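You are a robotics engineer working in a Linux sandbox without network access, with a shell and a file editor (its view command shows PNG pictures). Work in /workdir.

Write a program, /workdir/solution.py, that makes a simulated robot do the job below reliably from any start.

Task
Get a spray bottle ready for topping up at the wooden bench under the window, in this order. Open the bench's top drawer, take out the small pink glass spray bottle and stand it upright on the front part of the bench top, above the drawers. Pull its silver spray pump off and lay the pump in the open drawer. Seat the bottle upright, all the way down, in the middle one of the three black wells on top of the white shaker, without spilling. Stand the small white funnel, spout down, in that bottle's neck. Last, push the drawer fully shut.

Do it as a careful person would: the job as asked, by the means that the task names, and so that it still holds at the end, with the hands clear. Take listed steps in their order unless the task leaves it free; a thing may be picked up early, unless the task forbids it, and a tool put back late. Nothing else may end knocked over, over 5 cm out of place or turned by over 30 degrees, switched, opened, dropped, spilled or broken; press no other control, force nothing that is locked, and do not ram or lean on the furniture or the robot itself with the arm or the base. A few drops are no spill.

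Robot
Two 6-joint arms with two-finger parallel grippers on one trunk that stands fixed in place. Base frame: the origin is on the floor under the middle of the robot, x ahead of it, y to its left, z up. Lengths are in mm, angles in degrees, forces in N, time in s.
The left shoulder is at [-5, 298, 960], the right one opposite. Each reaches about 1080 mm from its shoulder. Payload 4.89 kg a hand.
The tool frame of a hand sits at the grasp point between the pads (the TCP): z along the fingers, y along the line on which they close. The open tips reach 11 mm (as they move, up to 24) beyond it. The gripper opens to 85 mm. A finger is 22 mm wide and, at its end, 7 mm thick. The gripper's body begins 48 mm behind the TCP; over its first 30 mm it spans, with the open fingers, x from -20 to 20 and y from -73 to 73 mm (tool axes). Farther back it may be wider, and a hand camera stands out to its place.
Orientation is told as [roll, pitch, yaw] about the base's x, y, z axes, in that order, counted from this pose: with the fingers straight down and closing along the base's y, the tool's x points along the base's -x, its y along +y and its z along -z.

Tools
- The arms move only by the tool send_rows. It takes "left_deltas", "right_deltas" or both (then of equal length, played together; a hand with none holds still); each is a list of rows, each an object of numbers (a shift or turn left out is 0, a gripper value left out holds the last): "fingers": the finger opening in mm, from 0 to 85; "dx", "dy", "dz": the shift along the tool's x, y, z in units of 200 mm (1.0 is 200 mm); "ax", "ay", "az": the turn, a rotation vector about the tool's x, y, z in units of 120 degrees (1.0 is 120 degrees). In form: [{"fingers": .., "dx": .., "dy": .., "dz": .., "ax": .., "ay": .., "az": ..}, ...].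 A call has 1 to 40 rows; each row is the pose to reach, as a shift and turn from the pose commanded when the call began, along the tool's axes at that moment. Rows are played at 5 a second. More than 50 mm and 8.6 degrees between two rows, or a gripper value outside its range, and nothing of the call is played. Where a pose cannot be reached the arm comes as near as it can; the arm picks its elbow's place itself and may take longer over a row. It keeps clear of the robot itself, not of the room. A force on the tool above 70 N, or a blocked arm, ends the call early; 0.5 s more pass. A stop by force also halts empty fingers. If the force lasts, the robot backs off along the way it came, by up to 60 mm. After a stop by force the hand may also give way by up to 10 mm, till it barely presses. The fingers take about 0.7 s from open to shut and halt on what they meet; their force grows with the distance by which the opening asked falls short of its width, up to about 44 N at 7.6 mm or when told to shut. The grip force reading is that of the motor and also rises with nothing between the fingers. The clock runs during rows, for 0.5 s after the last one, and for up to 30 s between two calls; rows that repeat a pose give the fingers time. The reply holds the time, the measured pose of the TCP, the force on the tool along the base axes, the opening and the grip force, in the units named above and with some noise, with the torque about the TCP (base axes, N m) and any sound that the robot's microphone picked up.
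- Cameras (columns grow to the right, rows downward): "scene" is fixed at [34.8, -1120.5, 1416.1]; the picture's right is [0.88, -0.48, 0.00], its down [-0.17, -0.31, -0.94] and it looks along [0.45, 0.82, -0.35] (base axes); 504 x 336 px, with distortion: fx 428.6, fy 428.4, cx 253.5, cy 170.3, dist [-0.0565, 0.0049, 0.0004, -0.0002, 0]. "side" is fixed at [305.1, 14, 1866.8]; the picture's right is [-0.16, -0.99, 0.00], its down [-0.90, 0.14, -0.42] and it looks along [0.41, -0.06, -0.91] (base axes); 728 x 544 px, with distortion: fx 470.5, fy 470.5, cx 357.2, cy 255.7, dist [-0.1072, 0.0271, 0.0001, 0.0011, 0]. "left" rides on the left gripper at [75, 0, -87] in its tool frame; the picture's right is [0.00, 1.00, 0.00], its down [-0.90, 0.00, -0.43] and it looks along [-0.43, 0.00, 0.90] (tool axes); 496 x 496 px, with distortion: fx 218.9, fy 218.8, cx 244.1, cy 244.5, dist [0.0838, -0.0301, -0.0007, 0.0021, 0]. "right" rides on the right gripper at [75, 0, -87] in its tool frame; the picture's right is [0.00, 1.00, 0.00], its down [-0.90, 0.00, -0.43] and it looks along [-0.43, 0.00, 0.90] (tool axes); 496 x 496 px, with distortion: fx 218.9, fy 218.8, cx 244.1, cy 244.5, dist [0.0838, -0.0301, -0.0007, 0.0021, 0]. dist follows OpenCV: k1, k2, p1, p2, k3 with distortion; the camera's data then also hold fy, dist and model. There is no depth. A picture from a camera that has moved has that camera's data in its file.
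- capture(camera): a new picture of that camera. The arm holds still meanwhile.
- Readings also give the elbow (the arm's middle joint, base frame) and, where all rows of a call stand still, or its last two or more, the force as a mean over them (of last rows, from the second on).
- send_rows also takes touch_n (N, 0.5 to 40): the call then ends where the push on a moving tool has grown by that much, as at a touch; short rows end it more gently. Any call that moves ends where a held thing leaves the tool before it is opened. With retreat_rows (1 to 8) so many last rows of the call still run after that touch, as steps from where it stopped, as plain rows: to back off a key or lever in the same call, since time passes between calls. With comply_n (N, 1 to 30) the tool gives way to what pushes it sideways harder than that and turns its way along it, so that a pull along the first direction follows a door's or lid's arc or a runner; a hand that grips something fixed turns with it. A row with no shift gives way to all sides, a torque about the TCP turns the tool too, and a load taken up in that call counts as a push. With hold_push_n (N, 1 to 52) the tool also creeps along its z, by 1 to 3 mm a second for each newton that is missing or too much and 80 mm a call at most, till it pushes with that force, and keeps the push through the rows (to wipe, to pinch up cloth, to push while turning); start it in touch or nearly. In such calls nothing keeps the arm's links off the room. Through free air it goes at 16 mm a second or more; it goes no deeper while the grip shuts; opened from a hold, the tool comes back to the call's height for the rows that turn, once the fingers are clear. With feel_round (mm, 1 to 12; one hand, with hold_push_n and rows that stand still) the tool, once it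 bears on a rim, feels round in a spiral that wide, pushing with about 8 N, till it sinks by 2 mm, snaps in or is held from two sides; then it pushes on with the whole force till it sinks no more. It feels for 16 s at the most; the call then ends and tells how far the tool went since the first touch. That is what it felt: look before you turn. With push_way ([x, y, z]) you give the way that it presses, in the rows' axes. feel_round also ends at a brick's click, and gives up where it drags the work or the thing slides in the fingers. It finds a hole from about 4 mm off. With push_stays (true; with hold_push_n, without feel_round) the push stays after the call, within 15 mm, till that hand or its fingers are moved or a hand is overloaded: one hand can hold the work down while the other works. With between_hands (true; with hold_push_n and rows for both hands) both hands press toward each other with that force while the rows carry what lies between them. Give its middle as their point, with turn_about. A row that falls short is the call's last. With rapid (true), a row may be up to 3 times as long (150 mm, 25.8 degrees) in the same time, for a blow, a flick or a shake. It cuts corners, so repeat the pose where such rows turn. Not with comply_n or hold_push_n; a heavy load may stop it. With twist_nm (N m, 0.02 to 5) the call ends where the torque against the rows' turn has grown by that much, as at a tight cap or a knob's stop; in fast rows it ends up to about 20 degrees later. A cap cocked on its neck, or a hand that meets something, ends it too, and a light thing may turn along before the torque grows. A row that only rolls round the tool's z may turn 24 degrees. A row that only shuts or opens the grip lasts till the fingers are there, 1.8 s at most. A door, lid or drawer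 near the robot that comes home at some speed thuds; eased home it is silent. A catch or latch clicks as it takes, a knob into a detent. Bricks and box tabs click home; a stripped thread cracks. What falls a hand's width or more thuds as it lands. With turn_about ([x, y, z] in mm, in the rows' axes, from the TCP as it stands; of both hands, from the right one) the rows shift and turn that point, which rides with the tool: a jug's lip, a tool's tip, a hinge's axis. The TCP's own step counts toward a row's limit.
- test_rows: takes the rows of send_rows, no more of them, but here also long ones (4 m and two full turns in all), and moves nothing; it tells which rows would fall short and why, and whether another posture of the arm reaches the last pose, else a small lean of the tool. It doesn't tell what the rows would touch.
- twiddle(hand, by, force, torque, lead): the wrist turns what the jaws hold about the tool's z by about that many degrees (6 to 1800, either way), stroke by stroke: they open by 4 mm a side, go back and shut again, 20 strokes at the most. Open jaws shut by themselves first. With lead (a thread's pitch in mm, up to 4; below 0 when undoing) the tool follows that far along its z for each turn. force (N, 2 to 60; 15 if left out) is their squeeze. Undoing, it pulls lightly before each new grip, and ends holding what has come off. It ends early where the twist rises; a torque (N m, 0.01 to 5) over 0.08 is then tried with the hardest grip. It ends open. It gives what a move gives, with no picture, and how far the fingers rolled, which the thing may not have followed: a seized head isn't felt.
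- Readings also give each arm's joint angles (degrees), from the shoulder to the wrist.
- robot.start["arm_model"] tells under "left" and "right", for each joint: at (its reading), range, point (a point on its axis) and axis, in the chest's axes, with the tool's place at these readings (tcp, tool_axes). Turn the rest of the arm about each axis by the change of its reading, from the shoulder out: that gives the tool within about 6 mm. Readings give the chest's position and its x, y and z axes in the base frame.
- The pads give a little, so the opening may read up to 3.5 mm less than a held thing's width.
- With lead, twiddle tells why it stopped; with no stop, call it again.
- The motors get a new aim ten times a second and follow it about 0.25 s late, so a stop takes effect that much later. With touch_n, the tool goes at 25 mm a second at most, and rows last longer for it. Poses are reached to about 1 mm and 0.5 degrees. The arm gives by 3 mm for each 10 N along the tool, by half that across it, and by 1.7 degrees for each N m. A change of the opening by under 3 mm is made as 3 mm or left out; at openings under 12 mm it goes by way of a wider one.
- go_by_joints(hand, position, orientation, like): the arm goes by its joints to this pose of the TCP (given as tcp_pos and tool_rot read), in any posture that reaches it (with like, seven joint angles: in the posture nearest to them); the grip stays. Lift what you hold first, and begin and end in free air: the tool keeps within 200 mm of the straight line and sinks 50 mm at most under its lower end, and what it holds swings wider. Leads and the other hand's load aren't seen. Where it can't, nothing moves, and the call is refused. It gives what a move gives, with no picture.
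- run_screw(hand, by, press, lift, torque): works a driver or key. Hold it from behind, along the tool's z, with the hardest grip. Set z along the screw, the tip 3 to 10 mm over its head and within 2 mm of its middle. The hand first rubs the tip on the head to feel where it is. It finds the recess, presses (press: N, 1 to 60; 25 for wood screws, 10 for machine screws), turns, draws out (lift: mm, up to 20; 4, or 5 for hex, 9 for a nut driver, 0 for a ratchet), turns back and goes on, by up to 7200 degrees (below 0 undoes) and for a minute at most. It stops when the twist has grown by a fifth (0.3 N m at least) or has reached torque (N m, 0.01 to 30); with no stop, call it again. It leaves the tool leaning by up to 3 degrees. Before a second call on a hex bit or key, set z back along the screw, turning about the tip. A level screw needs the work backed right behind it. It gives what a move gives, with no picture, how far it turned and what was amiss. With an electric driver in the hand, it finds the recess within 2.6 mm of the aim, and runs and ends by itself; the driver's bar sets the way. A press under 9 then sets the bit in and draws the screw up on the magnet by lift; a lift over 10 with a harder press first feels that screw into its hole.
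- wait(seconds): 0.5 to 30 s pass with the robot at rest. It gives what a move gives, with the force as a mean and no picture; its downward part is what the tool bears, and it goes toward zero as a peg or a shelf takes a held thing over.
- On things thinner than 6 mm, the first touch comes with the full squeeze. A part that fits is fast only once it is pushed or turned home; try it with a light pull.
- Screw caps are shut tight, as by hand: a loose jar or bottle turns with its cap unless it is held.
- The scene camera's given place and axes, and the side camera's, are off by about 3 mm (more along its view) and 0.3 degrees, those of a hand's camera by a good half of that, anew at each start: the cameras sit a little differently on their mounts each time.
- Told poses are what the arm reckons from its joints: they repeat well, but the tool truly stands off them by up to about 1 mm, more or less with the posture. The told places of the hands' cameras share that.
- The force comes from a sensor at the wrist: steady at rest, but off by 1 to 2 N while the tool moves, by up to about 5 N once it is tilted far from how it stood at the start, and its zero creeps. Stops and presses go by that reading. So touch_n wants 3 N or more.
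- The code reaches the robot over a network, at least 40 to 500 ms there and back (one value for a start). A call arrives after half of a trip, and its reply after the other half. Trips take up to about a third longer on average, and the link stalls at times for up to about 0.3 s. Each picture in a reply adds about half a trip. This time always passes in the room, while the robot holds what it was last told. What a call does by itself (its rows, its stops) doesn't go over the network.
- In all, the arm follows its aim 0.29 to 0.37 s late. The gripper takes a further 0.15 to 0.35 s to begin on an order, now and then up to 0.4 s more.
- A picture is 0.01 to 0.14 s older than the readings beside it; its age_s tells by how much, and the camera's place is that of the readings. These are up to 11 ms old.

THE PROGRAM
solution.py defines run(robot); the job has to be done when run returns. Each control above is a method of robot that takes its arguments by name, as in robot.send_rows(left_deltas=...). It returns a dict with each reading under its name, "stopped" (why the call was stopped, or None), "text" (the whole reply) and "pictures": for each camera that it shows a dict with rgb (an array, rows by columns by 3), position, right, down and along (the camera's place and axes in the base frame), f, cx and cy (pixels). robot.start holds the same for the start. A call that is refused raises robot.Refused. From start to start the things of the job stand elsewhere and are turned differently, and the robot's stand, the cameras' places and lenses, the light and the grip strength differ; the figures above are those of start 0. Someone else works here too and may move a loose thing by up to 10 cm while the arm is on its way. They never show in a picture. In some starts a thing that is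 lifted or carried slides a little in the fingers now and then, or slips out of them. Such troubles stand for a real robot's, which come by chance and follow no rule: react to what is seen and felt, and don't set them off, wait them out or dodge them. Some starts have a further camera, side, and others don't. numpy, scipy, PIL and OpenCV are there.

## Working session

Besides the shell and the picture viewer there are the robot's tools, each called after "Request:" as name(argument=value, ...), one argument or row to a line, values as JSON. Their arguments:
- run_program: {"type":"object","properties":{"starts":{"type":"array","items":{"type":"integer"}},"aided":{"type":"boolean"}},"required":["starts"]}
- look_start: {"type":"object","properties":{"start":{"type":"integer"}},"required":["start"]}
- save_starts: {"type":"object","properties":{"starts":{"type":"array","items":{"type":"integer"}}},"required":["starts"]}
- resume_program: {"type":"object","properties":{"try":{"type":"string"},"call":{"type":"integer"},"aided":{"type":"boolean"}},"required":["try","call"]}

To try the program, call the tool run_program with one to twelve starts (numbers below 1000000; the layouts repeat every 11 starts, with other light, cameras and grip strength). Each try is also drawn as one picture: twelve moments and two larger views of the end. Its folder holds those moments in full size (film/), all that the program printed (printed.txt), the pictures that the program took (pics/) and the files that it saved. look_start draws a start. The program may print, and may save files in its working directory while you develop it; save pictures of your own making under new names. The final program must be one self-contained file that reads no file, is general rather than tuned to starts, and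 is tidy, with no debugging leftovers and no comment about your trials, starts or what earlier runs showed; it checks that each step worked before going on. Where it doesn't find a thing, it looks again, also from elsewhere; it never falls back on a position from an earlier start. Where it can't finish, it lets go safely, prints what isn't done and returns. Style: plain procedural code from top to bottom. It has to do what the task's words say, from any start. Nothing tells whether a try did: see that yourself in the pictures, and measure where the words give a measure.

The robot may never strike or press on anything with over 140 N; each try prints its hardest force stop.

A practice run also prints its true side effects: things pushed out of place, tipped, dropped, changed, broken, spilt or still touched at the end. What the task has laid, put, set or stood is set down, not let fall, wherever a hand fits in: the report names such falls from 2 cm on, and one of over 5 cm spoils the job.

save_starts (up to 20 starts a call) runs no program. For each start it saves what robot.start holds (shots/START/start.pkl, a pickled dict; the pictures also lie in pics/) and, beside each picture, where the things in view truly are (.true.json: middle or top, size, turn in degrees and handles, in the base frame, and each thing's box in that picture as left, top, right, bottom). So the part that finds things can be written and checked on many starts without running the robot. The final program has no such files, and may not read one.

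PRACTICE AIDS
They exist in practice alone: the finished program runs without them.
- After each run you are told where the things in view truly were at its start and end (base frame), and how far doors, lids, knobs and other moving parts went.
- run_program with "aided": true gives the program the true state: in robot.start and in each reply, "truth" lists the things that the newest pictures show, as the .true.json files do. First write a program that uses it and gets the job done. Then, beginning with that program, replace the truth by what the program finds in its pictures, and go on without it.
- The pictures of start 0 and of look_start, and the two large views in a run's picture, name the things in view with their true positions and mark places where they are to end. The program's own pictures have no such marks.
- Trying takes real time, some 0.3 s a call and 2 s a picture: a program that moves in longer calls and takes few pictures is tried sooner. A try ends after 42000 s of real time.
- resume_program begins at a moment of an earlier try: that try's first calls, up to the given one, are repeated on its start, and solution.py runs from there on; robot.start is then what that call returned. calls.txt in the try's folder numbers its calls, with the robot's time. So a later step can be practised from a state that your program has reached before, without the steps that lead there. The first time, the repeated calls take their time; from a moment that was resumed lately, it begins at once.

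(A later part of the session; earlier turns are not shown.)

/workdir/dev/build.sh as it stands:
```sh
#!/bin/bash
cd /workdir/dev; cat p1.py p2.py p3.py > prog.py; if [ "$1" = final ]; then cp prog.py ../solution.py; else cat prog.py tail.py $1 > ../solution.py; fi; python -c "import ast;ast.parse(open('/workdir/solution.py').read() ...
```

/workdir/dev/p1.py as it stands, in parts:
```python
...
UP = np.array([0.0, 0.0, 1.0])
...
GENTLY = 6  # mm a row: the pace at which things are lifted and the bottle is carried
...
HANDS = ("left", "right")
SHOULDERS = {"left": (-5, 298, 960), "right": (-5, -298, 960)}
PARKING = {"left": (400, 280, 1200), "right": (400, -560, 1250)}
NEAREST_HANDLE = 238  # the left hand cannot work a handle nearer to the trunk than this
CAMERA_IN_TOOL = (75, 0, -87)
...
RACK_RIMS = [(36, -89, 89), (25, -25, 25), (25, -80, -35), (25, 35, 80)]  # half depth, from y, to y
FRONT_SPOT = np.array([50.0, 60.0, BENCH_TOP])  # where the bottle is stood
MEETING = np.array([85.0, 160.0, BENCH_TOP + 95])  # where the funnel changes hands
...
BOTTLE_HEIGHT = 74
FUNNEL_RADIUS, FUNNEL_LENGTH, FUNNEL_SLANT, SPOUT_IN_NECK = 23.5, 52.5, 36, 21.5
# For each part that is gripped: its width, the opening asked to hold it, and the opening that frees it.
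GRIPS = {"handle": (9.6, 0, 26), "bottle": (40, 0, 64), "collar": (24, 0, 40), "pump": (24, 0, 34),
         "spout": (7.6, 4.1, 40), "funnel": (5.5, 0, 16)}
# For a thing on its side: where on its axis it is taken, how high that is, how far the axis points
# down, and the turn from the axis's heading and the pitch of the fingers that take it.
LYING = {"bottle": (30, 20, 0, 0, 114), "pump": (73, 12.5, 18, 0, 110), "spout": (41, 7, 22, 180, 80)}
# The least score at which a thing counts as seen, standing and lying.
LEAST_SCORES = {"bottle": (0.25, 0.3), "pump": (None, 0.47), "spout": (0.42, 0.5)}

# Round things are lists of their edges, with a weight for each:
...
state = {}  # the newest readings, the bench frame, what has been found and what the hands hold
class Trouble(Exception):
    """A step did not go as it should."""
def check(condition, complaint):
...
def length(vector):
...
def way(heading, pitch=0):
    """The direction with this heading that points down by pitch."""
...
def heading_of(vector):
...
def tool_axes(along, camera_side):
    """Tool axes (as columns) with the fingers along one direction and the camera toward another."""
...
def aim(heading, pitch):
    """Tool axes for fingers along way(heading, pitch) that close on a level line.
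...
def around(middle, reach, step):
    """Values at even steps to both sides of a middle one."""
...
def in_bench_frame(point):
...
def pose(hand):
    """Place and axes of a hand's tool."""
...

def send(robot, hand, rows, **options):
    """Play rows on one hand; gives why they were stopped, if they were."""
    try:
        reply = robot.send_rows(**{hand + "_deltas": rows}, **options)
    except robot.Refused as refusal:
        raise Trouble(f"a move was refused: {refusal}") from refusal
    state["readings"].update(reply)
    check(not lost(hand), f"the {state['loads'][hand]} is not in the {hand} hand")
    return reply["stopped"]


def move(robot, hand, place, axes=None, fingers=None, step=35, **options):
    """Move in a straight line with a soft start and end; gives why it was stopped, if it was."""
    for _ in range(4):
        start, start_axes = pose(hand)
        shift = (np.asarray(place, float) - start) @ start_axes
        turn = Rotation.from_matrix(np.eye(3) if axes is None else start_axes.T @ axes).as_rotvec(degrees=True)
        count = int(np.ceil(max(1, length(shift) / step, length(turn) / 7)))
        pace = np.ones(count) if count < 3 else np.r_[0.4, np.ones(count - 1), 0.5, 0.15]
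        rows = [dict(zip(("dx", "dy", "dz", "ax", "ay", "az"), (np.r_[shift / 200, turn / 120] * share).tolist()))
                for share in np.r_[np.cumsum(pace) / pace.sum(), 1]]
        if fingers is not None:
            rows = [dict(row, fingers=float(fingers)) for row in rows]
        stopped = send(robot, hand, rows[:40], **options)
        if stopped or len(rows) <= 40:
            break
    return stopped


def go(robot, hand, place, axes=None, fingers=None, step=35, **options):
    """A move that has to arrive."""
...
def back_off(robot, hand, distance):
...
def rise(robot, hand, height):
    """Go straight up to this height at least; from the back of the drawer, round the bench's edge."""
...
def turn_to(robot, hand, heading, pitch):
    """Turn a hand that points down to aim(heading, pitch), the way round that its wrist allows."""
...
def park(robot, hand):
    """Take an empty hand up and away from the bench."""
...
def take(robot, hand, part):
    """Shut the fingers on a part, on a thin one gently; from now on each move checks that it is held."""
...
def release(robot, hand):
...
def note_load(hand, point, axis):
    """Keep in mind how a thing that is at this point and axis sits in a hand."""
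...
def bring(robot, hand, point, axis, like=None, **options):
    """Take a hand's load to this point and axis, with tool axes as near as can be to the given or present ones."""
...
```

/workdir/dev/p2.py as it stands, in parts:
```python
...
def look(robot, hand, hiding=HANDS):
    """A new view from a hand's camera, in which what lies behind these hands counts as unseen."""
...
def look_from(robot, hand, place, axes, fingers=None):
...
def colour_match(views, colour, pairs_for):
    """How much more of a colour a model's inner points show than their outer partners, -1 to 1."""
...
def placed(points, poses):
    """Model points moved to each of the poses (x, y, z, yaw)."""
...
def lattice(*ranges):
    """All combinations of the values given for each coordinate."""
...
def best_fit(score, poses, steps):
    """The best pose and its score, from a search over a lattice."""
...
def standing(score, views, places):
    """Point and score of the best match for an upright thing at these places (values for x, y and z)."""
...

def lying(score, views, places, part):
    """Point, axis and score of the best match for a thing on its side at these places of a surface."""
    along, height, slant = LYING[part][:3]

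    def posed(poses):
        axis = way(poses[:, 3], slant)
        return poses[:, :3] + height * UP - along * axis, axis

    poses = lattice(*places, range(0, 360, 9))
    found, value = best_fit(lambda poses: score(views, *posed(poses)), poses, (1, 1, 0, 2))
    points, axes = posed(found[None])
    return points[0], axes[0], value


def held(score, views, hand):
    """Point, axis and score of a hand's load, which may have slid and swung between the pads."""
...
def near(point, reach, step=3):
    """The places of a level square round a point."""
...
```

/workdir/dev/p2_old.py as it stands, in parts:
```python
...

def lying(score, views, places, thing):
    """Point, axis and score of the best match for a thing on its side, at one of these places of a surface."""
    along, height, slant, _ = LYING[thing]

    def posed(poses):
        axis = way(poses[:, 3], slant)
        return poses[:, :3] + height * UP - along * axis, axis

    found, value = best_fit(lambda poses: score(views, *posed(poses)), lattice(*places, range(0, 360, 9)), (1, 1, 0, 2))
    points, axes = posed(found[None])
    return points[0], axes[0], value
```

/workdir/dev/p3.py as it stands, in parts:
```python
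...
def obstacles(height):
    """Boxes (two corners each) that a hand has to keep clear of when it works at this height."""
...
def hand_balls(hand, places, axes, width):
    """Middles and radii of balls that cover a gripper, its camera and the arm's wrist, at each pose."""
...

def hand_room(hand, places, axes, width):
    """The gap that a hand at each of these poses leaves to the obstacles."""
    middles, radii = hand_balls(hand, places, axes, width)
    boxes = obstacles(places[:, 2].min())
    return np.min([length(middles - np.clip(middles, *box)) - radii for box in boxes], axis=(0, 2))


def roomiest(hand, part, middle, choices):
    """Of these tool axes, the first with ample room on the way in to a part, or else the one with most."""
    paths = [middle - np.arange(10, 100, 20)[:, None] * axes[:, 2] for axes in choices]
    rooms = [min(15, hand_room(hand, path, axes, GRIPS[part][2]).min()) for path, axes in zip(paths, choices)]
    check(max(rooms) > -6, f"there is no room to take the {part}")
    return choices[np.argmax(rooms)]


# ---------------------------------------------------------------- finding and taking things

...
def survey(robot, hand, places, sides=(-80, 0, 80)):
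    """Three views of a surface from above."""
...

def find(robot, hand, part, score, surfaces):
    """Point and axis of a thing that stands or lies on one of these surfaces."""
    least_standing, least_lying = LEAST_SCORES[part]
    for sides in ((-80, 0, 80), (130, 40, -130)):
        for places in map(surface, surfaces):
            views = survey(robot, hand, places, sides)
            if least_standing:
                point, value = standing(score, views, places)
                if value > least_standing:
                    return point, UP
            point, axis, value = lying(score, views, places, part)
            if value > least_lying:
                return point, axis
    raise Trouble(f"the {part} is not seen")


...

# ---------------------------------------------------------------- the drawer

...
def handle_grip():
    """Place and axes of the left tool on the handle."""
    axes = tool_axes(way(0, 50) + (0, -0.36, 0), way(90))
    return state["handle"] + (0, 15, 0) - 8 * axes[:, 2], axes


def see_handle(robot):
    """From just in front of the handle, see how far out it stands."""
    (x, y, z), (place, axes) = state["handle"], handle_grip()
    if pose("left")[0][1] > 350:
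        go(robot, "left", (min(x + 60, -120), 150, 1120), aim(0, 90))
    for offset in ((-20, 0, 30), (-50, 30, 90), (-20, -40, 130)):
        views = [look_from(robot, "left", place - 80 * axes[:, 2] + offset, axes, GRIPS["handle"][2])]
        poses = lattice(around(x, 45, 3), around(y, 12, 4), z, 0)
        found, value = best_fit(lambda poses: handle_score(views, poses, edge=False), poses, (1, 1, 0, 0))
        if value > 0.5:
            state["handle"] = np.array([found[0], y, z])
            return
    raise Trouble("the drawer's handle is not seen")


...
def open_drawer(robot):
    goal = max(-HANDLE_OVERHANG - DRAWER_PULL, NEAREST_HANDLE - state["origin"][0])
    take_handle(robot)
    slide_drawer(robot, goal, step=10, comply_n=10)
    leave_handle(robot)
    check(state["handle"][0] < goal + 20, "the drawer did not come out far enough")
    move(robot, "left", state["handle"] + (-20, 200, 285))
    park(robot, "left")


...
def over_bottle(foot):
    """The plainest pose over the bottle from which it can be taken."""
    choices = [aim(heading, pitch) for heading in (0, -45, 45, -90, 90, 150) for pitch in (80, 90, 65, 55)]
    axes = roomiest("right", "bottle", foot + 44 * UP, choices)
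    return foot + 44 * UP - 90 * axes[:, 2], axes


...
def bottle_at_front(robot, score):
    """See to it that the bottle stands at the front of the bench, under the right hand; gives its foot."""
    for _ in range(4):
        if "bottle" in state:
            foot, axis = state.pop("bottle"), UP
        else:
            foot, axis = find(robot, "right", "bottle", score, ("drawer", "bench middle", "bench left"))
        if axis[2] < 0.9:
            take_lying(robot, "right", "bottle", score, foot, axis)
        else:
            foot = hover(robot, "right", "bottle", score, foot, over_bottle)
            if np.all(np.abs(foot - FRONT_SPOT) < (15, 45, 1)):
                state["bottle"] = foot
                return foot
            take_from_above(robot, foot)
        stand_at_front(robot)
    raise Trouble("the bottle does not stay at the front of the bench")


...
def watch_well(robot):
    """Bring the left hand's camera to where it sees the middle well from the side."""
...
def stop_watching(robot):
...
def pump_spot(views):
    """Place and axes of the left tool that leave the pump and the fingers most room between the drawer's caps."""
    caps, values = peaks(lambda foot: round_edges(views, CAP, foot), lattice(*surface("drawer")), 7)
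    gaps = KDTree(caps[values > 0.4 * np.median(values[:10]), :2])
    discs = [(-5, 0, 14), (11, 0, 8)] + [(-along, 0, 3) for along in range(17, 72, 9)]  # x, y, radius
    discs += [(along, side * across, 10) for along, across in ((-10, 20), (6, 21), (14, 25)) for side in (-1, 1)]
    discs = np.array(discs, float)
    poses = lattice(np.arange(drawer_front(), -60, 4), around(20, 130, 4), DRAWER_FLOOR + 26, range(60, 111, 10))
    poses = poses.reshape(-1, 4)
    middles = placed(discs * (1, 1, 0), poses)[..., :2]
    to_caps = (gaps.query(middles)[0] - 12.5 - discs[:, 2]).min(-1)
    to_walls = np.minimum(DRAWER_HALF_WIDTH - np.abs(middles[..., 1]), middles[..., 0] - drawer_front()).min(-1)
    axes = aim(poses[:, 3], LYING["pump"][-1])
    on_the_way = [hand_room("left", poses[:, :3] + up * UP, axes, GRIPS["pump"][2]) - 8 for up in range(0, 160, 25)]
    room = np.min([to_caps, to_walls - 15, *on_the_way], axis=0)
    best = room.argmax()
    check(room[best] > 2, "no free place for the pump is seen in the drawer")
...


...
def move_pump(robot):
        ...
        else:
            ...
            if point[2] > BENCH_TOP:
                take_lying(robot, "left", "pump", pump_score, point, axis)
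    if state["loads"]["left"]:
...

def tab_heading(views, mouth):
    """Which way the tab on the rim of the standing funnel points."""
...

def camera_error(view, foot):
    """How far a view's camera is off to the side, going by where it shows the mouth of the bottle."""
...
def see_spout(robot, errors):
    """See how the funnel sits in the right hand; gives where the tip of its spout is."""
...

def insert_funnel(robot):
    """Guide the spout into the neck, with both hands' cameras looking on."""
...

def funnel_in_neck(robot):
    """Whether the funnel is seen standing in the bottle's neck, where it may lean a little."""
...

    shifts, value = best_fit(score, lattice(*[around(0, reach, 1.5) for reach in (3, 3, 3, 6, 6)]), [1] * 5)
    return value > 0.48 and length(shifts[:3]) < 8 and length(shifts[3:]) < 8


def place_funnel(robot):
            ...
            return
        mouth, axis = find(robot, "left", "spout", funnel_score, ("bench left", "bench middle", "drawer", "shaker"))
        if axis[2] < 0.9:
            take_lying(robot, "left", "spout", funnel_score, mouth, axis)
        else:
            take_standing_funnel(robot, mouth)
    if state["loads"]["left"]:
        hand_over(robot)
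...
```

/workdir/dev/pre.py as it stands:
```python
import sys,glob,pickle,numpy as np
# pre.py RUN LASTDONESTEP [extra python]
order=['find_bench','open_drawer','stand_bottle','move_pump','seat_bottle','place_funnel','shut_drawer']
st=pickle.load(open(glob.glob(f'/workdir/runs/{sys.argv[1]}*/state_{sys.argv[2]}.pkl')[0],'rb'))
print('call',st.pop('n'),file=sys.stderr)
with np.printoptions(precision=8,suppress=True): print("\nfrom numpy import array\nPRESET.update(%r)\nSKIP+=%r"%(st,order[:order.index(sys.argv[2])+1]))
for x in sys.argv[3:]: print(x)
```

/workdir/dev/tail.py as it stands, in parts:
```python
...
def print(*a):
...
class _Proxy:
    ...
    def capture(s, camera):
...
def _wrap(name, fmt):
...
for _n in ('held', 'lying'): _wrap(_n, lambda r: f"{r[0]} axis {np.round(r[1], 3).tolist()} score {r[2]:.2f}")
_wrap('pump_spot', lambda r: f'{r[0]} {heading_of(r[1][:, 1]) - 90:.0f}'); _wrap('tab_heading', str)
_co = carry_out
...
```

```bash
cd /workdir/dev; python - <<'E'
def sub(s,a,b):
    assert s.count(a)==1,(s.count(a),a); return s.replace(a,b)
s=open('p1.py').read()
s=sub(s,'''NEAREST_HANDLE = 238  #''','''WRIST_REACH = 885  # from the shoulder
NEAREST_HANDLE = 255  #''')
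s=sub(s,'''"funnel": (5.5, 0, 16)}''','''"funnel": (5.5, 0, 22)}''')
s=sub(s,'''# For a thing on its side: where on its axis it is taken, how high that is, how far the axis points
# down, and the turn from the axis's heading and the pitch of the fingers that take it.
LYING = {"bottle": (30, 20, 0, 0, 114), "pump": (73, 12.5, 18, 0, 110), "spout": (41, 7, 22, 180, 80)}
# The least score at which a thing counts as seen, standing and lying.
LEAST_SCORES = {"bottle": (0.25, 0.3), "pump": (None, 0.47), "spout": (0.42, 0.5)}
''','''# For a thing on its side: a place on its axis, how high that is, and how far the axis points down.
LYING = {"bottle": (30, 20, 0), "pump": (73, 12.5, 18), "funnel": (41, 7, 22)}
# The fingers that take it at that place: their turn from the axis's heading, and their pitch.
LYING_GRIPS = {"bottle": (0, 114), "pump": (0, 110), "funnel": (180, 80)}
# The least score at which a thing counts as seen, standing and lying.
LEAST_SCORES = {"bottle": (0.28, 0.3), "pump": (None, 0.4), "funnel": (0.48, 0.5)}
''')
s=sub(s,'''def send(robot''','''def row(shift, turn=(0, 0, 0)):
    """A row for a shift and a turn that are given in the tool's axes."""
    values = np.r_[np.divide(shift, 200), np.divide(turn, 120)]
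    return dict(zip(("dx", "dy", "dz", "ax", "ay", "az"), values.tolist()))


def send(robot''')
s=sub(s,'''        rows = [dict(zip(("dx", "dy", "dz", "ax", "ay", "az"), (np.r_[shift / 200, turn / 120] * share).tolist()))
                for share in np.r_[np.cumsum(pace) / pace.sum(), 1]]
        if fingers is not None:
            rows = [dict(row, fingers=float(fingers)) for row in rows]
''','''        rows = [row(shift * share, turn * share) for share in np.r_[np.cumsum(pace) / pace.sum(), 1]]
        if fingers is not None:
            rows = [dict(each, fingers=float(fingers)) for each in rows]
''')
open('p1.py','w').write(s)

s=open('p2.py').read()
s=sub(s,'''def lying(score, views, places, part):''','''def lying(score, views, places, thing):''')
s=sub(s,"LYING[part][:3]","LYING[thing]")
open('p2.py','w').write(s)

s=open('p3.py').read()
a=s.index('def hand_room'); b=s.index('# ---------------------------------------------------------------- finding and')
s=s[:a]+'''def hand_room(hand, places, axes, width):
    """The gap that a hand at each of these poses leaves to the obstacles and to the end of its reach."""
    middles, radii = hand_balls(hand, places, axes, width)
    gaps = [(length(middles - np.clip(middles, *box)) - radii).min(-1) for box in obstacles(places[:, 2].min())]
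    return np.min(gaps + [WRIST_REACH - length(middles[:, 3] - in_bench_frame(SHOULDERS[hand]))], axis=0)


def roomiest(hand, part, grips):
    """Of these poses on a part, the first with ample room on the way in, or else the one with most."""
    back = np.arange(0, 90, 20)[:, None]
    rooms = [min(15, hand_room(hand, place - back * axes[:, 2], axes, GRIPS[part][2]).min()) for place, axes in grips]
    check(max(rooms) > -6, f"there is no room to take the {part}")
    return grips[np.argmax(rooms)]


'''+s[b:]
a=s.index('def find(robot'); b=s.index('# ---------------------------------------------------------------- the drawer')
s=s[:a]+'''def find(robot, hand, thing, score, surfaces):
    """Point and axis of a thing that stands or lies on one of these surfaces."""
    least_standing, least_lying = LEAST_SCORES[thing]
    for sides in ((-80, 0, 80), (130, 40, -130)):
        for places in map(surface, surfaces):
            views = survey(robot, hand, places, sides)
            foot, upright = standing(score, views, places) if least_standing else (None, 0)
            if upright and upright > least_standing + 0.08:
                return foot, UP
            point, axis, value = lying(score, views, places, thing)
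            if value > max(least_lying, upright):
                return point, axis
            if upright and upright > least_standing:
                return foot, UP
    raise Trouble(f"the {thing} is not seen")


def hover(robot, hand, thing, score, point, pose_for):
    """Come to rest over a standing thing, following it if it has been moved; gives its point."""
    for _ in range(4):
        views = [look_from(robot, hand, *pose_for(point))]
        before, (point, value) = point, standing(score, views, near(point, 110))
        check(value > LEAST_SCORES[thing][0], f"the {thing} is no longer where it was seen")
        if length(point - before) < 8:
            return point
    raise Trouble(f"the {thing} does not stay in one place")


def lying_grips(thing, point, axis):
    """The poses in which the fingers can straddle a thing that lies on its side, their tips just off the ground."""
    (along, height, _), (turn, best_pitch) = LYING[thing], LYING_GRIPS[thing]
    grips = []
    for pitch in (best_pitch, 90):
        axes = aim(heading_of(axis) + turn, pitch)
        tips = -25 * axes[2, 2] + 11 * abs(axes[2, 0])
        grips.append((point + along * axis + axes[:, 2] * (tips - height) / axes[2, 2], axes))
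    return grips


def take_lying(robot, hand, thing, part, score, point, axis):
    """Pick up a thing that lies on its side by this part."""
    along, height, _ = LYING[thing]
    views = [look(robot, hand)]
    for look_again in (True, True, False):
        grips = wall_grips(views, point, axis) if part == "funnel" else lying_grips(thing, point, axis)
        place, axes = roomiest(hand, part, grips)
        heading, before = heading_of(axes[:, 1]) - 90, place - 90 * axes[:, 2]
        pitch = np.degrees(np.arccos(axes[:, 2] @ way(heading)))
        if pose(hand)[1][:, 1] @ axes[:, 1] < 0.8 or length(pose(hand)[0] - before) > 100:
            rise(robot, hand, 1100)
            go(robot, hand, (min(before[0], 60), before[1], 1100))
            turn_to(robot, hand, heading, pitch)
            move(robot, hand, np.r_[before[:2], max(before[2], 1070)], axes, GRIPS[part][2])
        go(robot, hand, before, axes, GRIPS[part][2], touch_n=10)
        if look_again:
            views = [look(robot, hand)]
            point, axis, value = lying(score, views, near(point + along * axis - height * UP, 110), thing)
            check(value > LEAST_SCORES[thing][1] - 0.05, f"the {thing} is no longer where it was seen")
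    go(robot, hand, place, step=8, touch_n=8)
    take(robot, hand, part)
    note_load(hand, point, axis)
    rise(robot, hand, max(1020, place[2] + 110))
    go(robot, hand, np.r_[min(place[0], 60), pose(hand)[0][1:]], step=GENTLY)
    turn_to(robot, hand, 0, pitch)


'''+s[b:]
s=sub(s,"way(0, 50) + (0, -0.36, 0)","way(0, 52) + (0, -0.42, 0)")
s=sub(s,'''        go(robot, "left", (min(x + 60, -120), 150, 1120), aim(0, 90))
''','''        go(robot, "left", state["handle"] + BESIDE_HANDLE, axes)
''')
s=sub(s,'''state["handle"] + (-20, 200, 285))''','''state["handle"] + BESIDE_HANDLE)''')
s=sub(s,'''    axes = roomiest("right", "bottle", foot + 44 * UP, choices)
    return foot + 44 * UP - 90 * axes[:, 2], axes
''','''    place, axes = roomiest("right", "bottle", [(foot + 44 * UP - 10 * axes[:, 2], axes) for axes in choices])
    return place - 80 * axes[:, 2], axes, GRIPS["bottle"][2]
''')
s=sub(s,'take_lying(robot, "right", "bottle", score,','take_lying(robot, "right", "bottle", "bottle", score,')
s=sub(s,'take_lying(robot, "left", "pump", pump_score,','take_lying(robot, "left", "pump", "pump", pump_score,')
s=sub(s,'LYING["pump"][-1]','LYING_GRIPS["pump"][1]')
a=s.index('def tab_heading'); b=s.index('def camera_error')
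s=s[:a]+'''def tab_way(views, mouth, axis):
    """Which way the tab on the funnel's rim points."""
    frame, turns = tool_axes(axis, way(0, 60)), lattice(0, 0, 0, range(0, 360, 4)).reshape(-1, 4)
    inner, outer = [mouth + placed([(x, side * y, 1) for x in (27, 30) for side in (-1, 1)], turns) @ frame.T
                    for y in (1.5, 9)]
    return frame @ way(turns[colour_match(views, "white", lambda eye: (inner, outer, 1)).argmax(), 3])


def wall_grip(mouth, axis, side):
    """The pose in which the right hand pinches the funnel's wall on this side, which keeps it round."""
    side = tool_axes(axis, side)[:, 0]
    cos, sin = np.cos(np.radians(FUNNEL_SLANT)), np.sin(np.radians(FUNNEL_SLANT))
    inward, outward = cos * axis - sin * side, sin * axis + cos * side
    return mouth + FUNNEL_RADIUS * side - 14 * inward - 1.3 * outward, tool_axes(inward, np.cross(side, axis))


def wall_grips(views, mouth, axis):
    """The pinches on the upper half of the lying funnel that keep clear of its tab."""
    tab, sides = tab_way(views, mouth, axis), way([0, -25, 25, -50, 50]) @ tool_axes(axis, UP).T
    return [wall_grip(mouth, axis, side) for side in sides if side @ tab < 0.75]


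def take_standing_funnel(robot, mouth):
    """Take the funnel by its spout, with its tab away from where the other hand will take hold."""
    mouth = hover(robot, "left", "funnel", funnel_score, mouth,
                  lambda point: (point + 135 * UP, aim(0, 85), GRIPS["spout"][2]))
    views = [look(robot, "left")]
    tab = tab_way(views, mouth, UP)
    choices = [aim(heading, 72) for heading in (0, -30, 30, -60, 55, -90, 90) if way(heading) @ tab > -0.6]
    place, axes = roomiest("left", "spout", [(mouth + 41 * UP - 14 * axes[:, 2], axes) for axes in choices])
    views.append(look_from(robot, "left", place - 46 * axes[:, 2], axes))
    found, value = standing(funnel_score, views[1:], near(mouth, 30))
    check(value > 0.45 and length(found - mouth) < 8, "the funnel is no longer where it was seen")
    found = standing(funnel_score, views, near(mouth, 6))[0]
    go(robot, "left", place + found - mouth, axes, step=8, touch_n=8)
    take(robot, "left", "spout")
    note_load("left", found, UP)
    rise(robot, "left", max(1020, mouth[2] + 125))


def hand_over(robot):
    """The left hand holds the funnel level by its spout, and the right one takes it by its wall."""
    along_fingers = state["in hand"]["left"][1][2] < -0.5
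    giving, level = aim(90, 155) if along_fingers else tool_axes(way(0, 8), way(90)), way(90, -7)
    go(robot, "left", (75, 260, max(1030, pose("left")[0][2])), aim(0, 90))
    bring(robot, "left", MEETING + (0, 20, 30), level, giving)
    bring(robot, "left", MEETING, level)
    go(robot, "right", MEETING + (-30, -130, 150), tool_axes(way(90, 60), way(180)), GRIPS["funnel"][2])
    go(robot, "right", MEETING + (0, -75, 60), tool_axes(way(90, 28), way(180)))
    mouth, axis, value = held(funnel_score, [look(robot, hand) for hand in HANDS], "left")
    check(value > 0.4, "the funnel is not seen in the left hand")
    note_load("left", mouth, axis)
    place, axes = wall_grip(mouth, axis, UP)
    go(robot, "right", place - 25 * axes[:, 2], axes)
    go(robot, "right", place, step=8)
    take(robot, "right", "funnel")
    note_load("right", mouth, axis)
    release(robot, "left")
    back_off(robot, "left", 70)
    park(robot, "left")


'''+s[b:]
a=s.index('def insert_funnel'); b=s.index('def funnel_in_neck')
s=s[:a]+'''def circle_down(robot, depth):
    """Sink very slowly in small circles, so that the spout drops into the narrow neck even if it is a bit off."""
    shifts = 1.1 * way(45 * np.arange(40)) - np.linspace(0, depth / 3, 40)[:, None] * UP
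    shifts[-1, :2] = 0
    for _ in range(3):
        if send(robot, "right", [row(shift) for shift in shifts @ pose("right")[1]], touch_n=4):
            return


def insert_funnel(robot):
    """Guide the spout into the neck, with both hands' cameras looking on."""
    foot = state["bottle"]
    neck = foot + BOTTLE_HEIGHT * UP
    over_neck = neck + (FUNNEL_LENGTH + 16) * UP
    rise(robot, "right", pose("right")[0][2] + 40)
    bring(robot, "right", over_neck + (-150, 0, 9), -UP, tool_axes(way(25, 90 - FUNNEL_SLANT), way(-65)), step=25)
    watch_well(robot)
    bring(robot, "right", over_neck, -UP, step=20)
    errors = [camera_error(look(robot, hand), foot) for hand in HANDS]
    see_spout(robot, errors)
    for _ in range(3):
        bring(robot, "right", over_neck, -UP, step=12)
        miss = see_spout(robot, errors) - neck
        if length(miss[:2]) < 2:
            break
    check(length(miss[:2]) < 4, "the spout does not come over the neck")
    level = pose("right")[0] - miss
    go(robot, "right", level + 2.2 * UP, step=GENTLY)
    circle_down(robot, 5)
    move(robot, "right", level - 8 * UP, step=3, touch_n=4)
    miss = see_spout(robot, errors) - neck
    check(length(miss[:2]) < 7 and miss[2] < -3, "the spout did not go into the neck")
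    move(robot, "right", level - SPOUT_IN_NECK * UP, step=3, touch_n=4)
    check(pose("right")[0][2] < level[2] - SPOUT_IN_NECK + 5, "the spout did not go all the way into the neck")
    release(robot, "right")
    back_off(robot, "right", 45)
    stop_watching(robot)


'''+s[b:]
s=sub(s,'''        mouth, axis = find(robot, "left", "spout", funnel_score, ("bench left", "bench middle", "drawer", "shaker"))
        if axis[2] < 0.9:
            take_lying(robot, "left", "spout", funnel_score, mouth, axis)
        else:
            take_standing_funnel(robot, mouth)
''','''        mouth, axis = find(robot, "left", "funnel", funnel_score, ("bench left", "bench middle", "drawer", "shaker"))
        if axis[2] > 0.9:
            take_standing_funnel(robot, mouth)
        elif mouth[1] > 260:
            take_lying(robot, "left", "funnel", "spout", funnel_score, mouth, axis)
        else:
            park(robot, "left")
            take_lying(robot, "right", "funnel", "funnel", funnel_score, mouth, axis)
''')
open('p3.py','w').write(s)
s=open('p1.py').read()
s=sub(s,'''FRONT_SPOT =''','''BESIDE_HANDLE = (-20, 200, 285)  # from the handle: where the left hand's way to it begins
FRONT_SPOT =''')
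open('p1.py','w').write(s)
s=open('tail.py').read()
s=sub(s,"_wrap('tab_heading', str)","_wrap('tab_way', str)")
open('tail.py','w').write(s)
E
cat > diag.py <<'E'

_ins=insert_funnel
def insert_funnel(robot):
    foot = state["bottle"]; neck = foot + BOTTLE_HEIGHT * UP; over_neck = neck + (FUNNEL_LENGTH + 16) * UP
    rise(robot, "right", pose("right")[0][2] + 40)
    bring(robot, "right", over_neck + (-150, 0, 9), -UP, tool_axes(way(25, 90 - FUNNEL_SLANT), way(-65)), step=25)
    watch_well(robot)
    bring(robot, "right", over_neck, -UP, step=20)
    for dither,r,h in TESTS:
        errors = [camera_error(look(robot, hand), foot) for hand in HANDS]
        see_spout(robot, errors)
        bring(robot, "right", over_neck, -UP, step=12)
        miss = see_spout(robot, errors) - neck
        level = pose("right")[0] - miss + r*way(h)
        go(robot, "right", level + 2.2 * UP, step=GENTLY)
        e=pose('right')[0]-level
        if dither: circle_down(robot, 5)
        st=move(robot, "right", level - 5 * UP, step=3, touch_n=4)
        e2=pose('right')[0]-level
        T=robot.capture(camera='left')['truth']; T=[(t['name'][-6:],t['centre'][2],t['tilt']) for t in T if t['name']=='funnel' or (t['name']=='spray flacon' and t['centre'][2]>1000)]
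        builtins.print(dither,r,h,'err',e,e2,bool(st),T)
        go(robot,'right',level+16*UP,step=6)
    raise SystemExit
TESTS=[(1,0,0),(1,1.5,0),(1,1.5,90),(1,1.5,180),(1,1.5,270),(1,2.3,0),(1,2.3,180),(0,0,0),(0,1.5,0),(0,1.5,90),(0,1.5,180),(0,1.5,270)]
E
python pre.py 023_start19 seat_bottle > preset.py; cat diag.py >> preset.py; ./build.sh preset.py
```

```text
call 114
```

Request:
resume_program(
  try="023_start19",
  call=114,
  aided=true,
)

```text
start 19: the program ran to its end; ended at 915 s after 186 calls; force stops 0; side effects: small funnel is still touched; picture: runs/027_start19/film.png
truly, at the start (base frame, mm): top closure drawer middle [843.0, -150.0, 756.0], slid to 0.0 (shut 0.0, open 354.0); bottling bench front top [710.0, -20.0, 900.0], turned -90.0 degrees; shaker middle well top [920.0, -60.0, 984.0], turned -90.0 degrees; funnel middle [708.0, 127.0, 926.0], turned 53.0 degrees
truly, at the end (base frame, mm): top closure drawer middle [506.0, -150.0, 756.0], slid to 337.5 (shut 0.0, open 354.0); spray flacon middle [919.0, -54.0, 1021.0], turned -127.0 degrees; bottling bench front top [710.0, -20.0, 900.0], turned -90.0 degrees; top closure drawer inside top [489.0, -150.0, 717.0], turned -90.0 degrees; shaker middle well top [920.0, -51.0, 984.0], turned -90.0 degrees; funnel middle [923.0, -59.0, 1101.0], turned -28.0 degrees; shaker tray middle [920.0, -51.0, 997.0], slid to -9.4 (shut 0.0, open 12.0); shaker middle [920.0, -60.0, 935.0], turned -90.0 degrees; shaker speed dial middle [800.0, -135.0, 938.0], turned to 0.0 degrees (shut 0.0, open 180.0); piston filler dose dial middle [900.0, 225.0, 985.0], turned to 90.0 degrees (shut 0.0, open 180.0); shaker plug middle [1128.0, -100.0, 995.0], turned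 -90.0 degrees; piston filler middle [880.0, 270.0, 1060.0], turned -90.0 degrees; shaker cord middle [1086.0, -83.0, 919.0]; piston filler lever middle [894.0, 336.0, 1209.0], turned to -0.0 degrees (shut 0.0, open 65.0); batch beaker middle [980.0, -280.0, 948.0], turned -90.0 degrees; spray flacon middle [690.0, -270.0, 937.0], turned 180.0 degrees
truly, parts that move: top closure drawer slides from 0 (shut) to 354 (open) mm: 0 at the start, 0 to 337.5 on the way, 337.5 at the end; laser engraver door turns from 0 (shut) to 110 (open) degrees: 0 at the start, 0 to 0 on the way, 0 at the end; laser engraver start button slides from 0 (shut) to 3 (open) mm: -0 at the start, -0 to -0 on the way, -0 at the end; shaker speed dial turns from 0 (shut) to 180 (open) degrees: 0 at the start, 0 to 0 on the way, 0 at the end; shaker tray slides from 0 (shut) to 12 (open) mm: 0 at the start, -9.4 to 0 on the way, -9.4 at the end; middle closure drawer slides from 0 (shut) to 354 (open) mm: 0 at the start, 0 to 0 on the way, 0 at the end; piston filler dose dial turns from 0 (shut) to 180 (open) degrees: 90 at the start, 90 to 90 on the way, 90 at the end; piston filler lever turns from 0 (shut) to 65 (open) degrees: -0 at the start, -0 to -0 on the way, -0 at the end
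1 0 0 err [0.4 0.4 2.5] [-0.7 -0.  -3.2] False [('flacon', 1022.0, 2), ('funnel', 1085.0, 169)]
1 1.5 0 err [0.1 0.3 2.6] [ 0.1  0.3 -1.6] True [('flacon', 1021.0, 0), ('funnel', 1086.0, 174)]
1 1.5 90 err [-0.1 -0.6  3. ] [ 0.1 -0.7  0. ] True [('flacon', 1021.0, 0), ('funnel', 1085.0, 176)]
1 1.5 180 err [-0.9 -0.9  2. ] [-0.1 -0.7  0.9] True [('flacon', 1021.0, 0), ('funnel', 1085.0, 177)]
1 1.5 270 err [0.1 0.  1.9] [ 0.2  0.4 -5.8] False [('flacon', 1021.0, 0), ('funnel', 1079.0, 178)]
1 2.3 0 err [-0.1 -0.4  1.5] [ 0.7  1.  -0.4] True [('flacon', 1022.0, 1), ('funnel', 1085.0, 177)]
1 2.3 180 err [-0.1 -0.1  2.3] [-0.2  0.4 -4.6] False [('flacon', 1021.0, 0), ('funnel', 1079.0, 178)]
0 0 0 err [ 0.7 -0.7  2.6] [-0.9  0.2 -5.4] False [('flacon', 1021.0, 0), ('funnel', 1079.0, 178)]
0 1.5 0 err [0.5 0.  2.4] [ 0.2 -0.1  1. ] True [('flacon', 1021.0, 0), ('funnel', 1085.0, 178)]
0 1.5 90 err [-0.4  0.1  2.7] [-0.1  0.2 -5.4] False [('flacon', 1021.0, 0), ('funnel', 1079.0, 178)]
0 1.5 180 err [-0.5  0.1  2.3] [-0.5 -0.5  0.4] True [('flacon', 1021.0, 0), ('funnel', 1085.0, 178)]
0 1.5 270 err [0.1 0.4 2.3] [-0.3  0.4 -0.5] True [('flacon', 1021.0, 0), ('funnel', 1085.0, 178)]
```

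```bash
cd /workdir/dev; cat > diag.py <<'E'

def place_funnel(robot):
    go(robot,'right',(200,70,1170),tool_axes(way(25, 54), way(-65)))
    ax=pose('right')[1]
    for size,n in ((0.4,2),(1,2),(2,2),(4,2),(4,8),(16,4),(16,16)):
        P=[pose('right')[0]]
        for k in range(10):
            d=size*(1 if k%2 else -1)*UP@ax
            send(robot,'right',[row(d*min(1,(i+1)/(n-1))) for i in range(n)])
            P.append(pose('right')[0]+(0 if k%2 else size)*UP)
        P=np.array(P); P-=P.mean(0)
        with np.printoptions(precision=1): builtins.print(size,n,'x',P[:,0],'y',P[:,1],'z',P[:,2])
    builtins.print(state['readings']['text'])
    raise SystemExit
E
python pre.py 023_start19 seat_bottle > preset.py; cat diag.py >> preset.py; ./build.sh preset.py
```

```text
call 114
```

Request:
resume_program(
  try="023_start19",
  call=114,
  aided=true,
)

```text
start 19: the program ran to its end; ended at 505 s after 71 calls; force stops 0; side effects: none; picture: runs/028_start19/film.png
truly, at the start (base frame, mm): top closure drawer middle [843.0, -150.0, 756.0], slid to 0.0 (shut 0.0, open 354.0); bottling bench front top [710.0, -20.0, 900.0], turned -90.0 degrees; shaker middle well top [920.0, -60.0, 984.0], turned -90.0 degrees; funnel middle [708.0, 127.0, 926.0], turned 53.0 degrees
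truly, at the end (base frame, mm): top closure drawer middle [506.0, -150.0, 756.0], slid to 337.5 (shut 0.0, open 354.0); spray flacon middle [918.0, -62.0, 1021.0], turned -128.0 degrees; bottling bench front top [710.0, -20.0, 900.0], turned -90.0 degrees; top closure drawer inside top [489.0, -150.0, 717.0], turned -90.0 degrees; shaker middle well top [920.0, -60.0, 984.0], turned -90.0 degrees; funnel middle [708.0, 127.0, 926.0], turned 53.0 degrees; shaker tray middle [920.0, -60.0, 997.0], slid to -0.2 (shut 0.0, open 12.0); shaker speed dial middle [800.0, -135.0, 938.0], turned to 0.0 degrees (shut 0.0, open 180.0); shaker middle [920.0, -60.0, 935.0], turned -90.0 degrees; shaker plug middle [1128.0, -100.0, 995.0], turned -90.0 degrees; spray flacon middle [690.0, -270.0, 937.0], turned 180.0 degrees; batch beaker middle [980.0, -280.0, 948.0], turned -90.0 degrees; shaker cord middle [1086.0, -83.0, 919.0]; piston filler dose dial middle [900.0, 225.0, 985.0], turned to 90.0 degrees (shut 0.0, open 180.0); spray pump middle [759.0, -323.0, 919.0], turned -90.0 degrees; piston filler middle [880.0, 270.0, 1060.0], turned -90.0 degrees
truly, parts that move: top closure drawer slides from 0 (shut) to 354 (open) mm: 0 at the start, 0 to 337.5 on the way, 337.5 at the end; laser engraver door turns from 0 (shut) to 110 (open) degrees: 0 at the start, 0 to 0 on the way, 0 at the end; laser engraver start button slides from 0 (shut) to 3 (open) mm: -0 at the start, -0 to -0 on the way, -0 at the end; shaker tray slides from 0 (shut) to 12 (open) mm: -0.2 at the start, -0.2 to -0.2 on the way, -0.2 at the end; shaker speed dial turns from 0 (shut) to 180 (open) degrees: 0 at the start, 0 to 0 on the way, 0 at the end; piston filler dose dial turns from 0 (shut)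 to 180 (open) degrees: 90 at the start, 90 to 90 on the way, 90 at the end
0.4 2 x [ 0.  -0.1  0.   0.  -0.1  0.   0.   0.   0.   0.   0. ] y [ 0.3 -0.  -0.  -0.  -0.  -0.  -0.  -0.  -0.  -0.  -0. ] z [-0.4  0.2 -0.2  0.2 -0.2  0.2 -0.2  0.2 -0.2  0.2 -0.2]
1 2 x [-0. -0. -0. -0. -0. -0. -0. -0. -0. -0. -0.] y [0. 0. 0. 0. 0. 0. 0. 0. 0. 0. 0.] z [-0.5  0.5 -0.5  0.5 -0.5  0.5 -0.5  0.5 -0.5  0.5 -0.5]
2 2 x [-0.  -0.1  0.1  0.2 -0.1  0.2 -0.1 -0.1 -0.1 -0.1  0.2] y [ 0.1  0.  -0.2  0.   0.  -0.1  0.1 -0.1  0.   0.1 -0.1] z [-0.6  0.3  0.1  0.2  0.1  0.2 -0.1  0.2 -0.  -0.1 -0.1]
4 2 x [ 0.2  0.  -0.1  0.   0.1  0.   0.  -0.2 -0.1  0.  -0.2] y [-0.2  0.2  0.   0.   0.  -0.1  0.1 -0.1 -0.1  0.  -0.2] z [ 0.  -0.1 -0.1  0.  -0.2 -0.3 -0.2  0.6 -0.2  0.4  0. ]
4 8 x [-0.   0.1 -0.   0.4  0.1  0.4 -0.2 -0.1 -0.3 -0.2  0.1] y [ 0.   0.2  0.3 -0.8  0.3  0.1  0.1  0.1  0.1  0.1 -0.7] z [-0.1 -0.   0.3  0.6 -0.3  0.4 -0.5  0.5 -0.2 -0.  -0.5]
16 4 x [ 0.3  0.1 -0.1  0.1 -0.   0.1 -0.1 -0.1 -0.4  0.1  0.2] y [-0.3 -0.1 -0.1 -0.2  0.1 -0.1 -0.1  0.3  0.   0.1  0. ] z [-0.3  0.2 -0.3  0.1 -0.4  0.2 -0.2  0.1  0.1  0.4  0. ]
16 16 x [ 0.2  0.2 -0.2  0.1 -0.1 -0.2 -0.2  0.1 -0.2  0.1 -0.2] y [-0.1 -0.1  0.   0.   0.   0.1 -0.2  0.  -0.1  0.1  0.1] z [-0.2  0.2  0.   0.2  0.1 -0.2  0.2 -0.3  0.  -0.1 -0.2]
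t: 504.7
left_tcp_pos: [399.6, 280.0, 1199.8]
left_tool_rot: [0.1, -0.1, 0.4]
left_wrist_force: [0.5, 0.4, -0.3]
left_torque: [-0.04, 0.07, 0.01]
left_gripper_width: 85.1
left_gripper_force: 0.0
left_joint angles: [1.1, -19.5, 0.0, 97.5, 78.2, 90.1, 1.5]
left_elbow: [-81.9, 416.0, 1360.9]
right_tcp_pos: [831.1, -80.9, 1168.4]
right_tool_rot: [-35.9, 0.0, 115.4]
right_wrist_force: [3.0, 0.6, 1.3]
right_torque: [-0.01, 0.48, 0.04]
right_gripper_width: 84.8
right_gripper_force: 0.0
right_joint angles: [12.4, 30.3, 0.0, 62.7, 128.2, 82.4, -100.6]
right_elbow: [268.1, -367.0, 1327.0]
right joints allow a turn about the tool's z of: [270.0, -70.0]
chest position: [-0.1, 0.0, 960.0]
chest axes: [[1.0, 0.0, 0.0], [0.0, 1.0, 0.0], [0.0, 0.0, 1.0]]
```

```bash
cd /workdir/dev; python - <<'E'
def sub(s,a,b):
    assert s.count(a)==1,(s.count(a),a); return s.replace(a,b)
s=open('p3.py').read()
a=s.index('def circle_down'); b=s.index('def funnel_in_neck')
s=s[:a]+'''def dip_spout(robot, nudge):
    """Aim the spout at the neck and dip it in; gives how deep it went, or None if it caught on the rim."""
    neck = state["bottle"] + BOTTLE_HEIGHT * UP
    errors = [camera_error(look(robot, hand), state["bottle"]) for hand in HANDS]
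    see_spout(robot, errors)
    bring(robot, "right", neck + (FUNNEL_LENGTH + SPOUT_CLEAR) * UP, -UP, step=12)
    miss = see_spout(robot, errors) - neck
    if length(miss[:2]) > 3:
        return None
    level = pose("right")[0] - miss + nudge
    for height in (9.5, 3):
        go(robot, "right", level + height * UP, step=GENTLY)
    move(robot, "right", level - 7 * UP, step=GENTLY, touch_n=4)
    miss = see_spout(robot, errors) - neck
    if length(miss[:2]) < 7 and miss[2] < -3.5:
        return level[2] - pose("right")[0][2]
    go(robot, "right", level + SPOUT_CLEAR * UP, step=GENTLY)
    return None


def insert_funnel(robot):
    """Guide the spout into the neck, which is barely wider, with both hands' cameras looking on."""
    over_neck = state["bottle"] + (BOTTLE_HEIGHT + FUNNEL_LENGTH + SPOUT_CLEAR) * UP
    rise(robot, "right", min(pose("right")[0][2] + 60, over_neck[2] + 25))
    bring(robot, "right", over_neck + (-150, 0, 9), -UP, tool_axes(way(25, 90 - FUNNEL_SLANT), way(-65)), step=25)
    watch_well(robot)
    bring(robot, "right", over_neck, -UP, step=20)
    for nudge in (0, 0, *(0.9 * way([0, 120, 240]))):
        depth = dip_spout(robot, nudge)
        if depth:
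            break
    check(depth, "the spout does not go into the neck")
    seated = pose("right")[0] - (SPOUT_IN_NECK - depth) * UP
    move(robot, "right", seated, step=3, touch_n=4)
    check(pose("right")[0][2] < seated[2] + 5, "the spout did not go all the way into the neck")
    release(robot, "right")
    back_off(robot, "right", 45)
    stop_watching(robot)


'''+s[b:]
s=sub(s,'''    shifts, value = best_fit(score, lattice(*[around(0, reach, 1.5) for reach in (3, 3, 3, 6, 6)]), [1] * 5)
    return value > 0.48 and length(shifts[:3]) < 8 and length(shifts[3:]) < 8
''','''    shifts, value = best_fit(score, lattice(*[around(0, reach, 1.5) for reach in (7.5, 7.5, 3, 6, 6)]), [1] * 5)
    return value > 0.48 and length(shifts[:2]) < 12 and abs(shifts[2]) < 6 and length(shifts[3:]) < 8
''')
open('p3.py','w').write(s)
s=open('p1.py').read()
s=sub(s,'''FUNNEL_RADIUS, FUNNEL_LENGTH, FUNNEL_SLANT, SPOUT_IN_NECK = 23.5, 52.5, 36, 21.5
''','''FUNNEL_RADIUS, FUNNEL_LENGTH, FUNNEL_SLANT = 23.5, 52.5, 36
SPOUT_CLEAR, SPOUT_IN_NECK = 16, 21.5  # the spout's tip: over the neck while it is aimed, and in it when seated
''')
a=s.index('def row('); b=s.index('def send(')
s=s[:a]+s[b:]
s=sub(s,'''        rows = [row(shift * share, turn * share) for share in np.r_[np.cumsum(pace) / pace.sum(), 1]]
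        if fingers is not None:
            rows = [dict(each, fingers=float(fingers)) for each in rows]
''','''        rows = [dict(zip(("dx", "dy", "dz", "ax", "ay", "az"), (np.r_[shift / 200, turn / 120] * share).tolist()))
                for share in np.r_[np.cumsum(pace) / pace.sum(), 1]]
        if fingers is not None:
            rows = [dict(row, fingers=float(fingers)) for row in rows]
''')
open('p1.py','w').write(s)
E
cat > diag.py <<'E'

_dip=dip_spout; _go=go; _errs=[]
def go(robot,hand,place,*a,**k):
    _go(robot,hand,place,*a,**k); _errs.append(pose(hand)[0]-place)
def dip_spout(robot,nudge):
    for r,h in TESTS:
        _errs.clear(); d=_dip(robot,r*way(h))
        T=robot.capture(camera='left')['truth']; T=[(t['name'][-6:],t['centre'][2],t['tilt']) for t in T if t['name']=='funnel' or (t['name']=='spray flacon' and t['centre'][2]>1000)]
        builtins.print(r,h,'errs',*_errs[1:3],d and round(d,1),T)
        if d: _go(robot,'right',pose('right')[0]+(d+16)*UP,step=6)
    return _dip(robot,0)
TESTS=[(0,0),(0,0),(.8,0),(.8,90),(.8,180),(.8,270),(1.4,0),(1.4,90),(1.4,180),(1.4,270),(0,0),(0,0)]
E
python pre.py 023_start17 seat_bottle > preset.py; cat diag.py >> preset.py; ./build.sh preset.py
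```

```text
call 115
```

Request:
resume_program(
  try="023_start17",
  call=115,
  aided=true,
)

```text
start 17: the program ran to its end; ended at 919 s after 255 calls; force stops 0; side effects: none; picture: runs/029_start17/film.png
truly, at the start (base frame, mm): top closure drawer middle [843.0, -200.0, 756.0], slid to 0.0 (shut 0.0, open 354.0); bottling bench front top [710.0, -70.0, 900.0], turned -90.0 degrees; shaker middle well top [920.0, -110.0, 984.0], turned -90.0 degrees; funnel middle [674.0, 130.0, 926.0], turned -44.0 degrees; spray flacon middle [690.0, -320.0, 937.0], turned -180.0 degrees; spray pump middle [759.0, -372.0, 919.0], turned -90.0 degrees; laser engraver door middle [769.0, -591.0, 1039.0], turned to 0.0 degrees (shut 0.0, open 110.0); shaker speed dial middle [800.0, -185.0, 938.0], turned to 0.0 degrees (shut 0.0, open 180.0)
truly, at the end (base frame, mm): top closure drawer middle [843.0, -200.0, 756.0], slid to 0.0 (shut 0.0, open 354.0); spray flacon middle [920.0, -110.0, 1021.0], turned -170.0 degrees; bottling bench front top [710.0, -70.0, 900.0], turned -90.0 degrees; shaker middle well top [920.0, -110.0, 984.0], turned -90.0 degrees; funnel middle [921.0, -106.0, 1061.0], turned 68.0 degrees; spray flacon middle [690.0, 350.0, 937.0], turned -180.0 degrees; laser engraver door middle [769.0, -591.0, 1039.0], turned to 0.0 degrees (shut 0.0, open 110.0); spray pump middle [669.0, 487.0, 919.0], turned -90.0 degrees
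truly, parts that move: top closure drawer slides from 0 (shut) to 354 (open) mm: 0 at the start, 0 to 336 on the way, 0 at the end; laser engraver door turns from 0 (shut) to 110 (open) degrees: 0 at the start, 0 to 0 on the way, 0 at the end; shaker speed dial turns from 0 (shut) to 180 (open) degrees: 0 at the start, 0 to 0 on the way, 0 at the end; shaker tray slides from 0 (shut) to 12 (open) mm: 0 at the start, -0.1 to 0 on the way, -0.1 at the end; middle closure drawer slides from 0 (shut) to 354 (open) mm: 0 at the start, 0 to 0 on the way, 0 at the end; piston filler dose dial turns from 0 (shut) to 180 (open) degrees: 90 at the start, 90 to 90 on the way, 90 at the end; piston filler lever turns from 0 (shut) to 65 (open) degrees: -0 at the start, -0 to -0 on the way, -0 at the end; air rinser valve plate slides from 0 (shut) to 5 (open) mm: -0 at the start, -0 to -0 on the way, -0 at the end
11 While trying to stand the funnel in the bottle: the funnel is no longer where it was seen.
0 0 errs [ 0.2 -0.7 -0.5] [-0.4  0.3  0.5] 7.3 [('flacon', 1021.0, 0), ('funnel', 1078.0, 178)]
0 0 errs [0.4 0.4 0.2] [ 0.1 -0.5  0.4] 7.5 [('flacon', 1021.0, 0), ('funnel', 1078.0, 178)]
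0.8 0 errs [-0.3 -0.1  0.4] [ 0.6 -0.5 -0.7] 6.6 [('flacon', 1021.0, 0), ('funnel', 1079.0, 179)]
0.8 90 errs [ 0.5  0.2 -0.1] [-0.5  0.5  0.3] 7.2 [('flacon', 1021.0, 0), ('funnel', 1077.0, 179)]
0.8 180 errs [-0.7 -0.1  0.2] [ 0.7 -0.  -0.4] 6.6 [('flacon', 1021.0, 0), ('funnel', 1078.0, 179)]
0.8 270 errs [-0.8 -0.6 -0.1] [ 0.6 -0.1  0.2] 7.2 [('flacon', 1021.0, 0), ('funnel', 1077.0, 180)]
1.4 0 errs [ 0.7  0.  -0. ] [-0.5  0.5  1.2] 7.7 [('flacon', 1021.0, 0), ('funnel', 1077.0, 179)]
1.4 90 errs [-0.2 -0.3  0.2] [-0.2 -0.2 -0.5] None [('flacon', 1021.0, 0), ('funnel', 1101.0, 179)]
1.4 180 errs [-0.3  1.   0.5] [ 0.4 -0.7 -0.1] 7.6 [('flacon', 1021.0, 0), ('funnel', 1077.0, 180)]
1.4 270 errs [ 0.5 -0.4 -0.8] [-0.6 -0.   0.3] 7.1 [('flacon', 1021.0, 0), ('funnel', 1077.0, 178)]
0 0 errs [-0.4 -0.1  0.3] [-0.  -0.3  0.2] 6.7 [('flacon', 1021.0, 0), ('funnel', 1078.0, 180)]
0 0 errs [-0.1 -0.2 -0.1] [-0.3 -0.2  0.3] 6.6 [('flacon', 1021.0, 0), ('funnel', 1077.0, 180)]
255 The bottle is ready for topping up.
```

```bash
cd /workdir/dev; python - <<'E'
def sub(s,a,b):
    assert s.count(a)==1,(s.count(a),a); return s.replace(a,b)
s=open('p3.py').read()
s=sub(s,'''    for height in (9.5, 3):
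        go(robot, "right", level + height * UP, step=GENTLY)
    move(robot, "right", level - 7 * UP, step=GENTLY, touch_n=4)
''','''    go(robot, "right", level + 8 * UP, step=GENTLY)
    move(robot, "right", np.r_[pose("right")[0][:2], level[2] - 7], step=8, touch_n=4)
''')
open('p3.py','w').write(s)
E
grep -E "^15[0-2] " ../runs/023_start15/log.txt | cut -c1-120; python pre.py 023_start15 seat_bottle "PRESET['funnel taken']=True; STOP.append('place_funnel')" > preset.py; ./build.sh preset.py
```

```text
150 recover r t443.9 [  81.6   92.1 1105.4] F[-0.9 -1.2  0.3] w15.8/0.2
151 park<recover r t448.7 [-280.2 -305.1 1250.4] F[-1.  -0.5  0.3] w85.1/0.1
152 well_views<funnel_in_neck<place_funnel r t454.2 [ 242.4   63.3 1149.7] F[-2.   0.3  1.3] w70.0/0.1call 117
```

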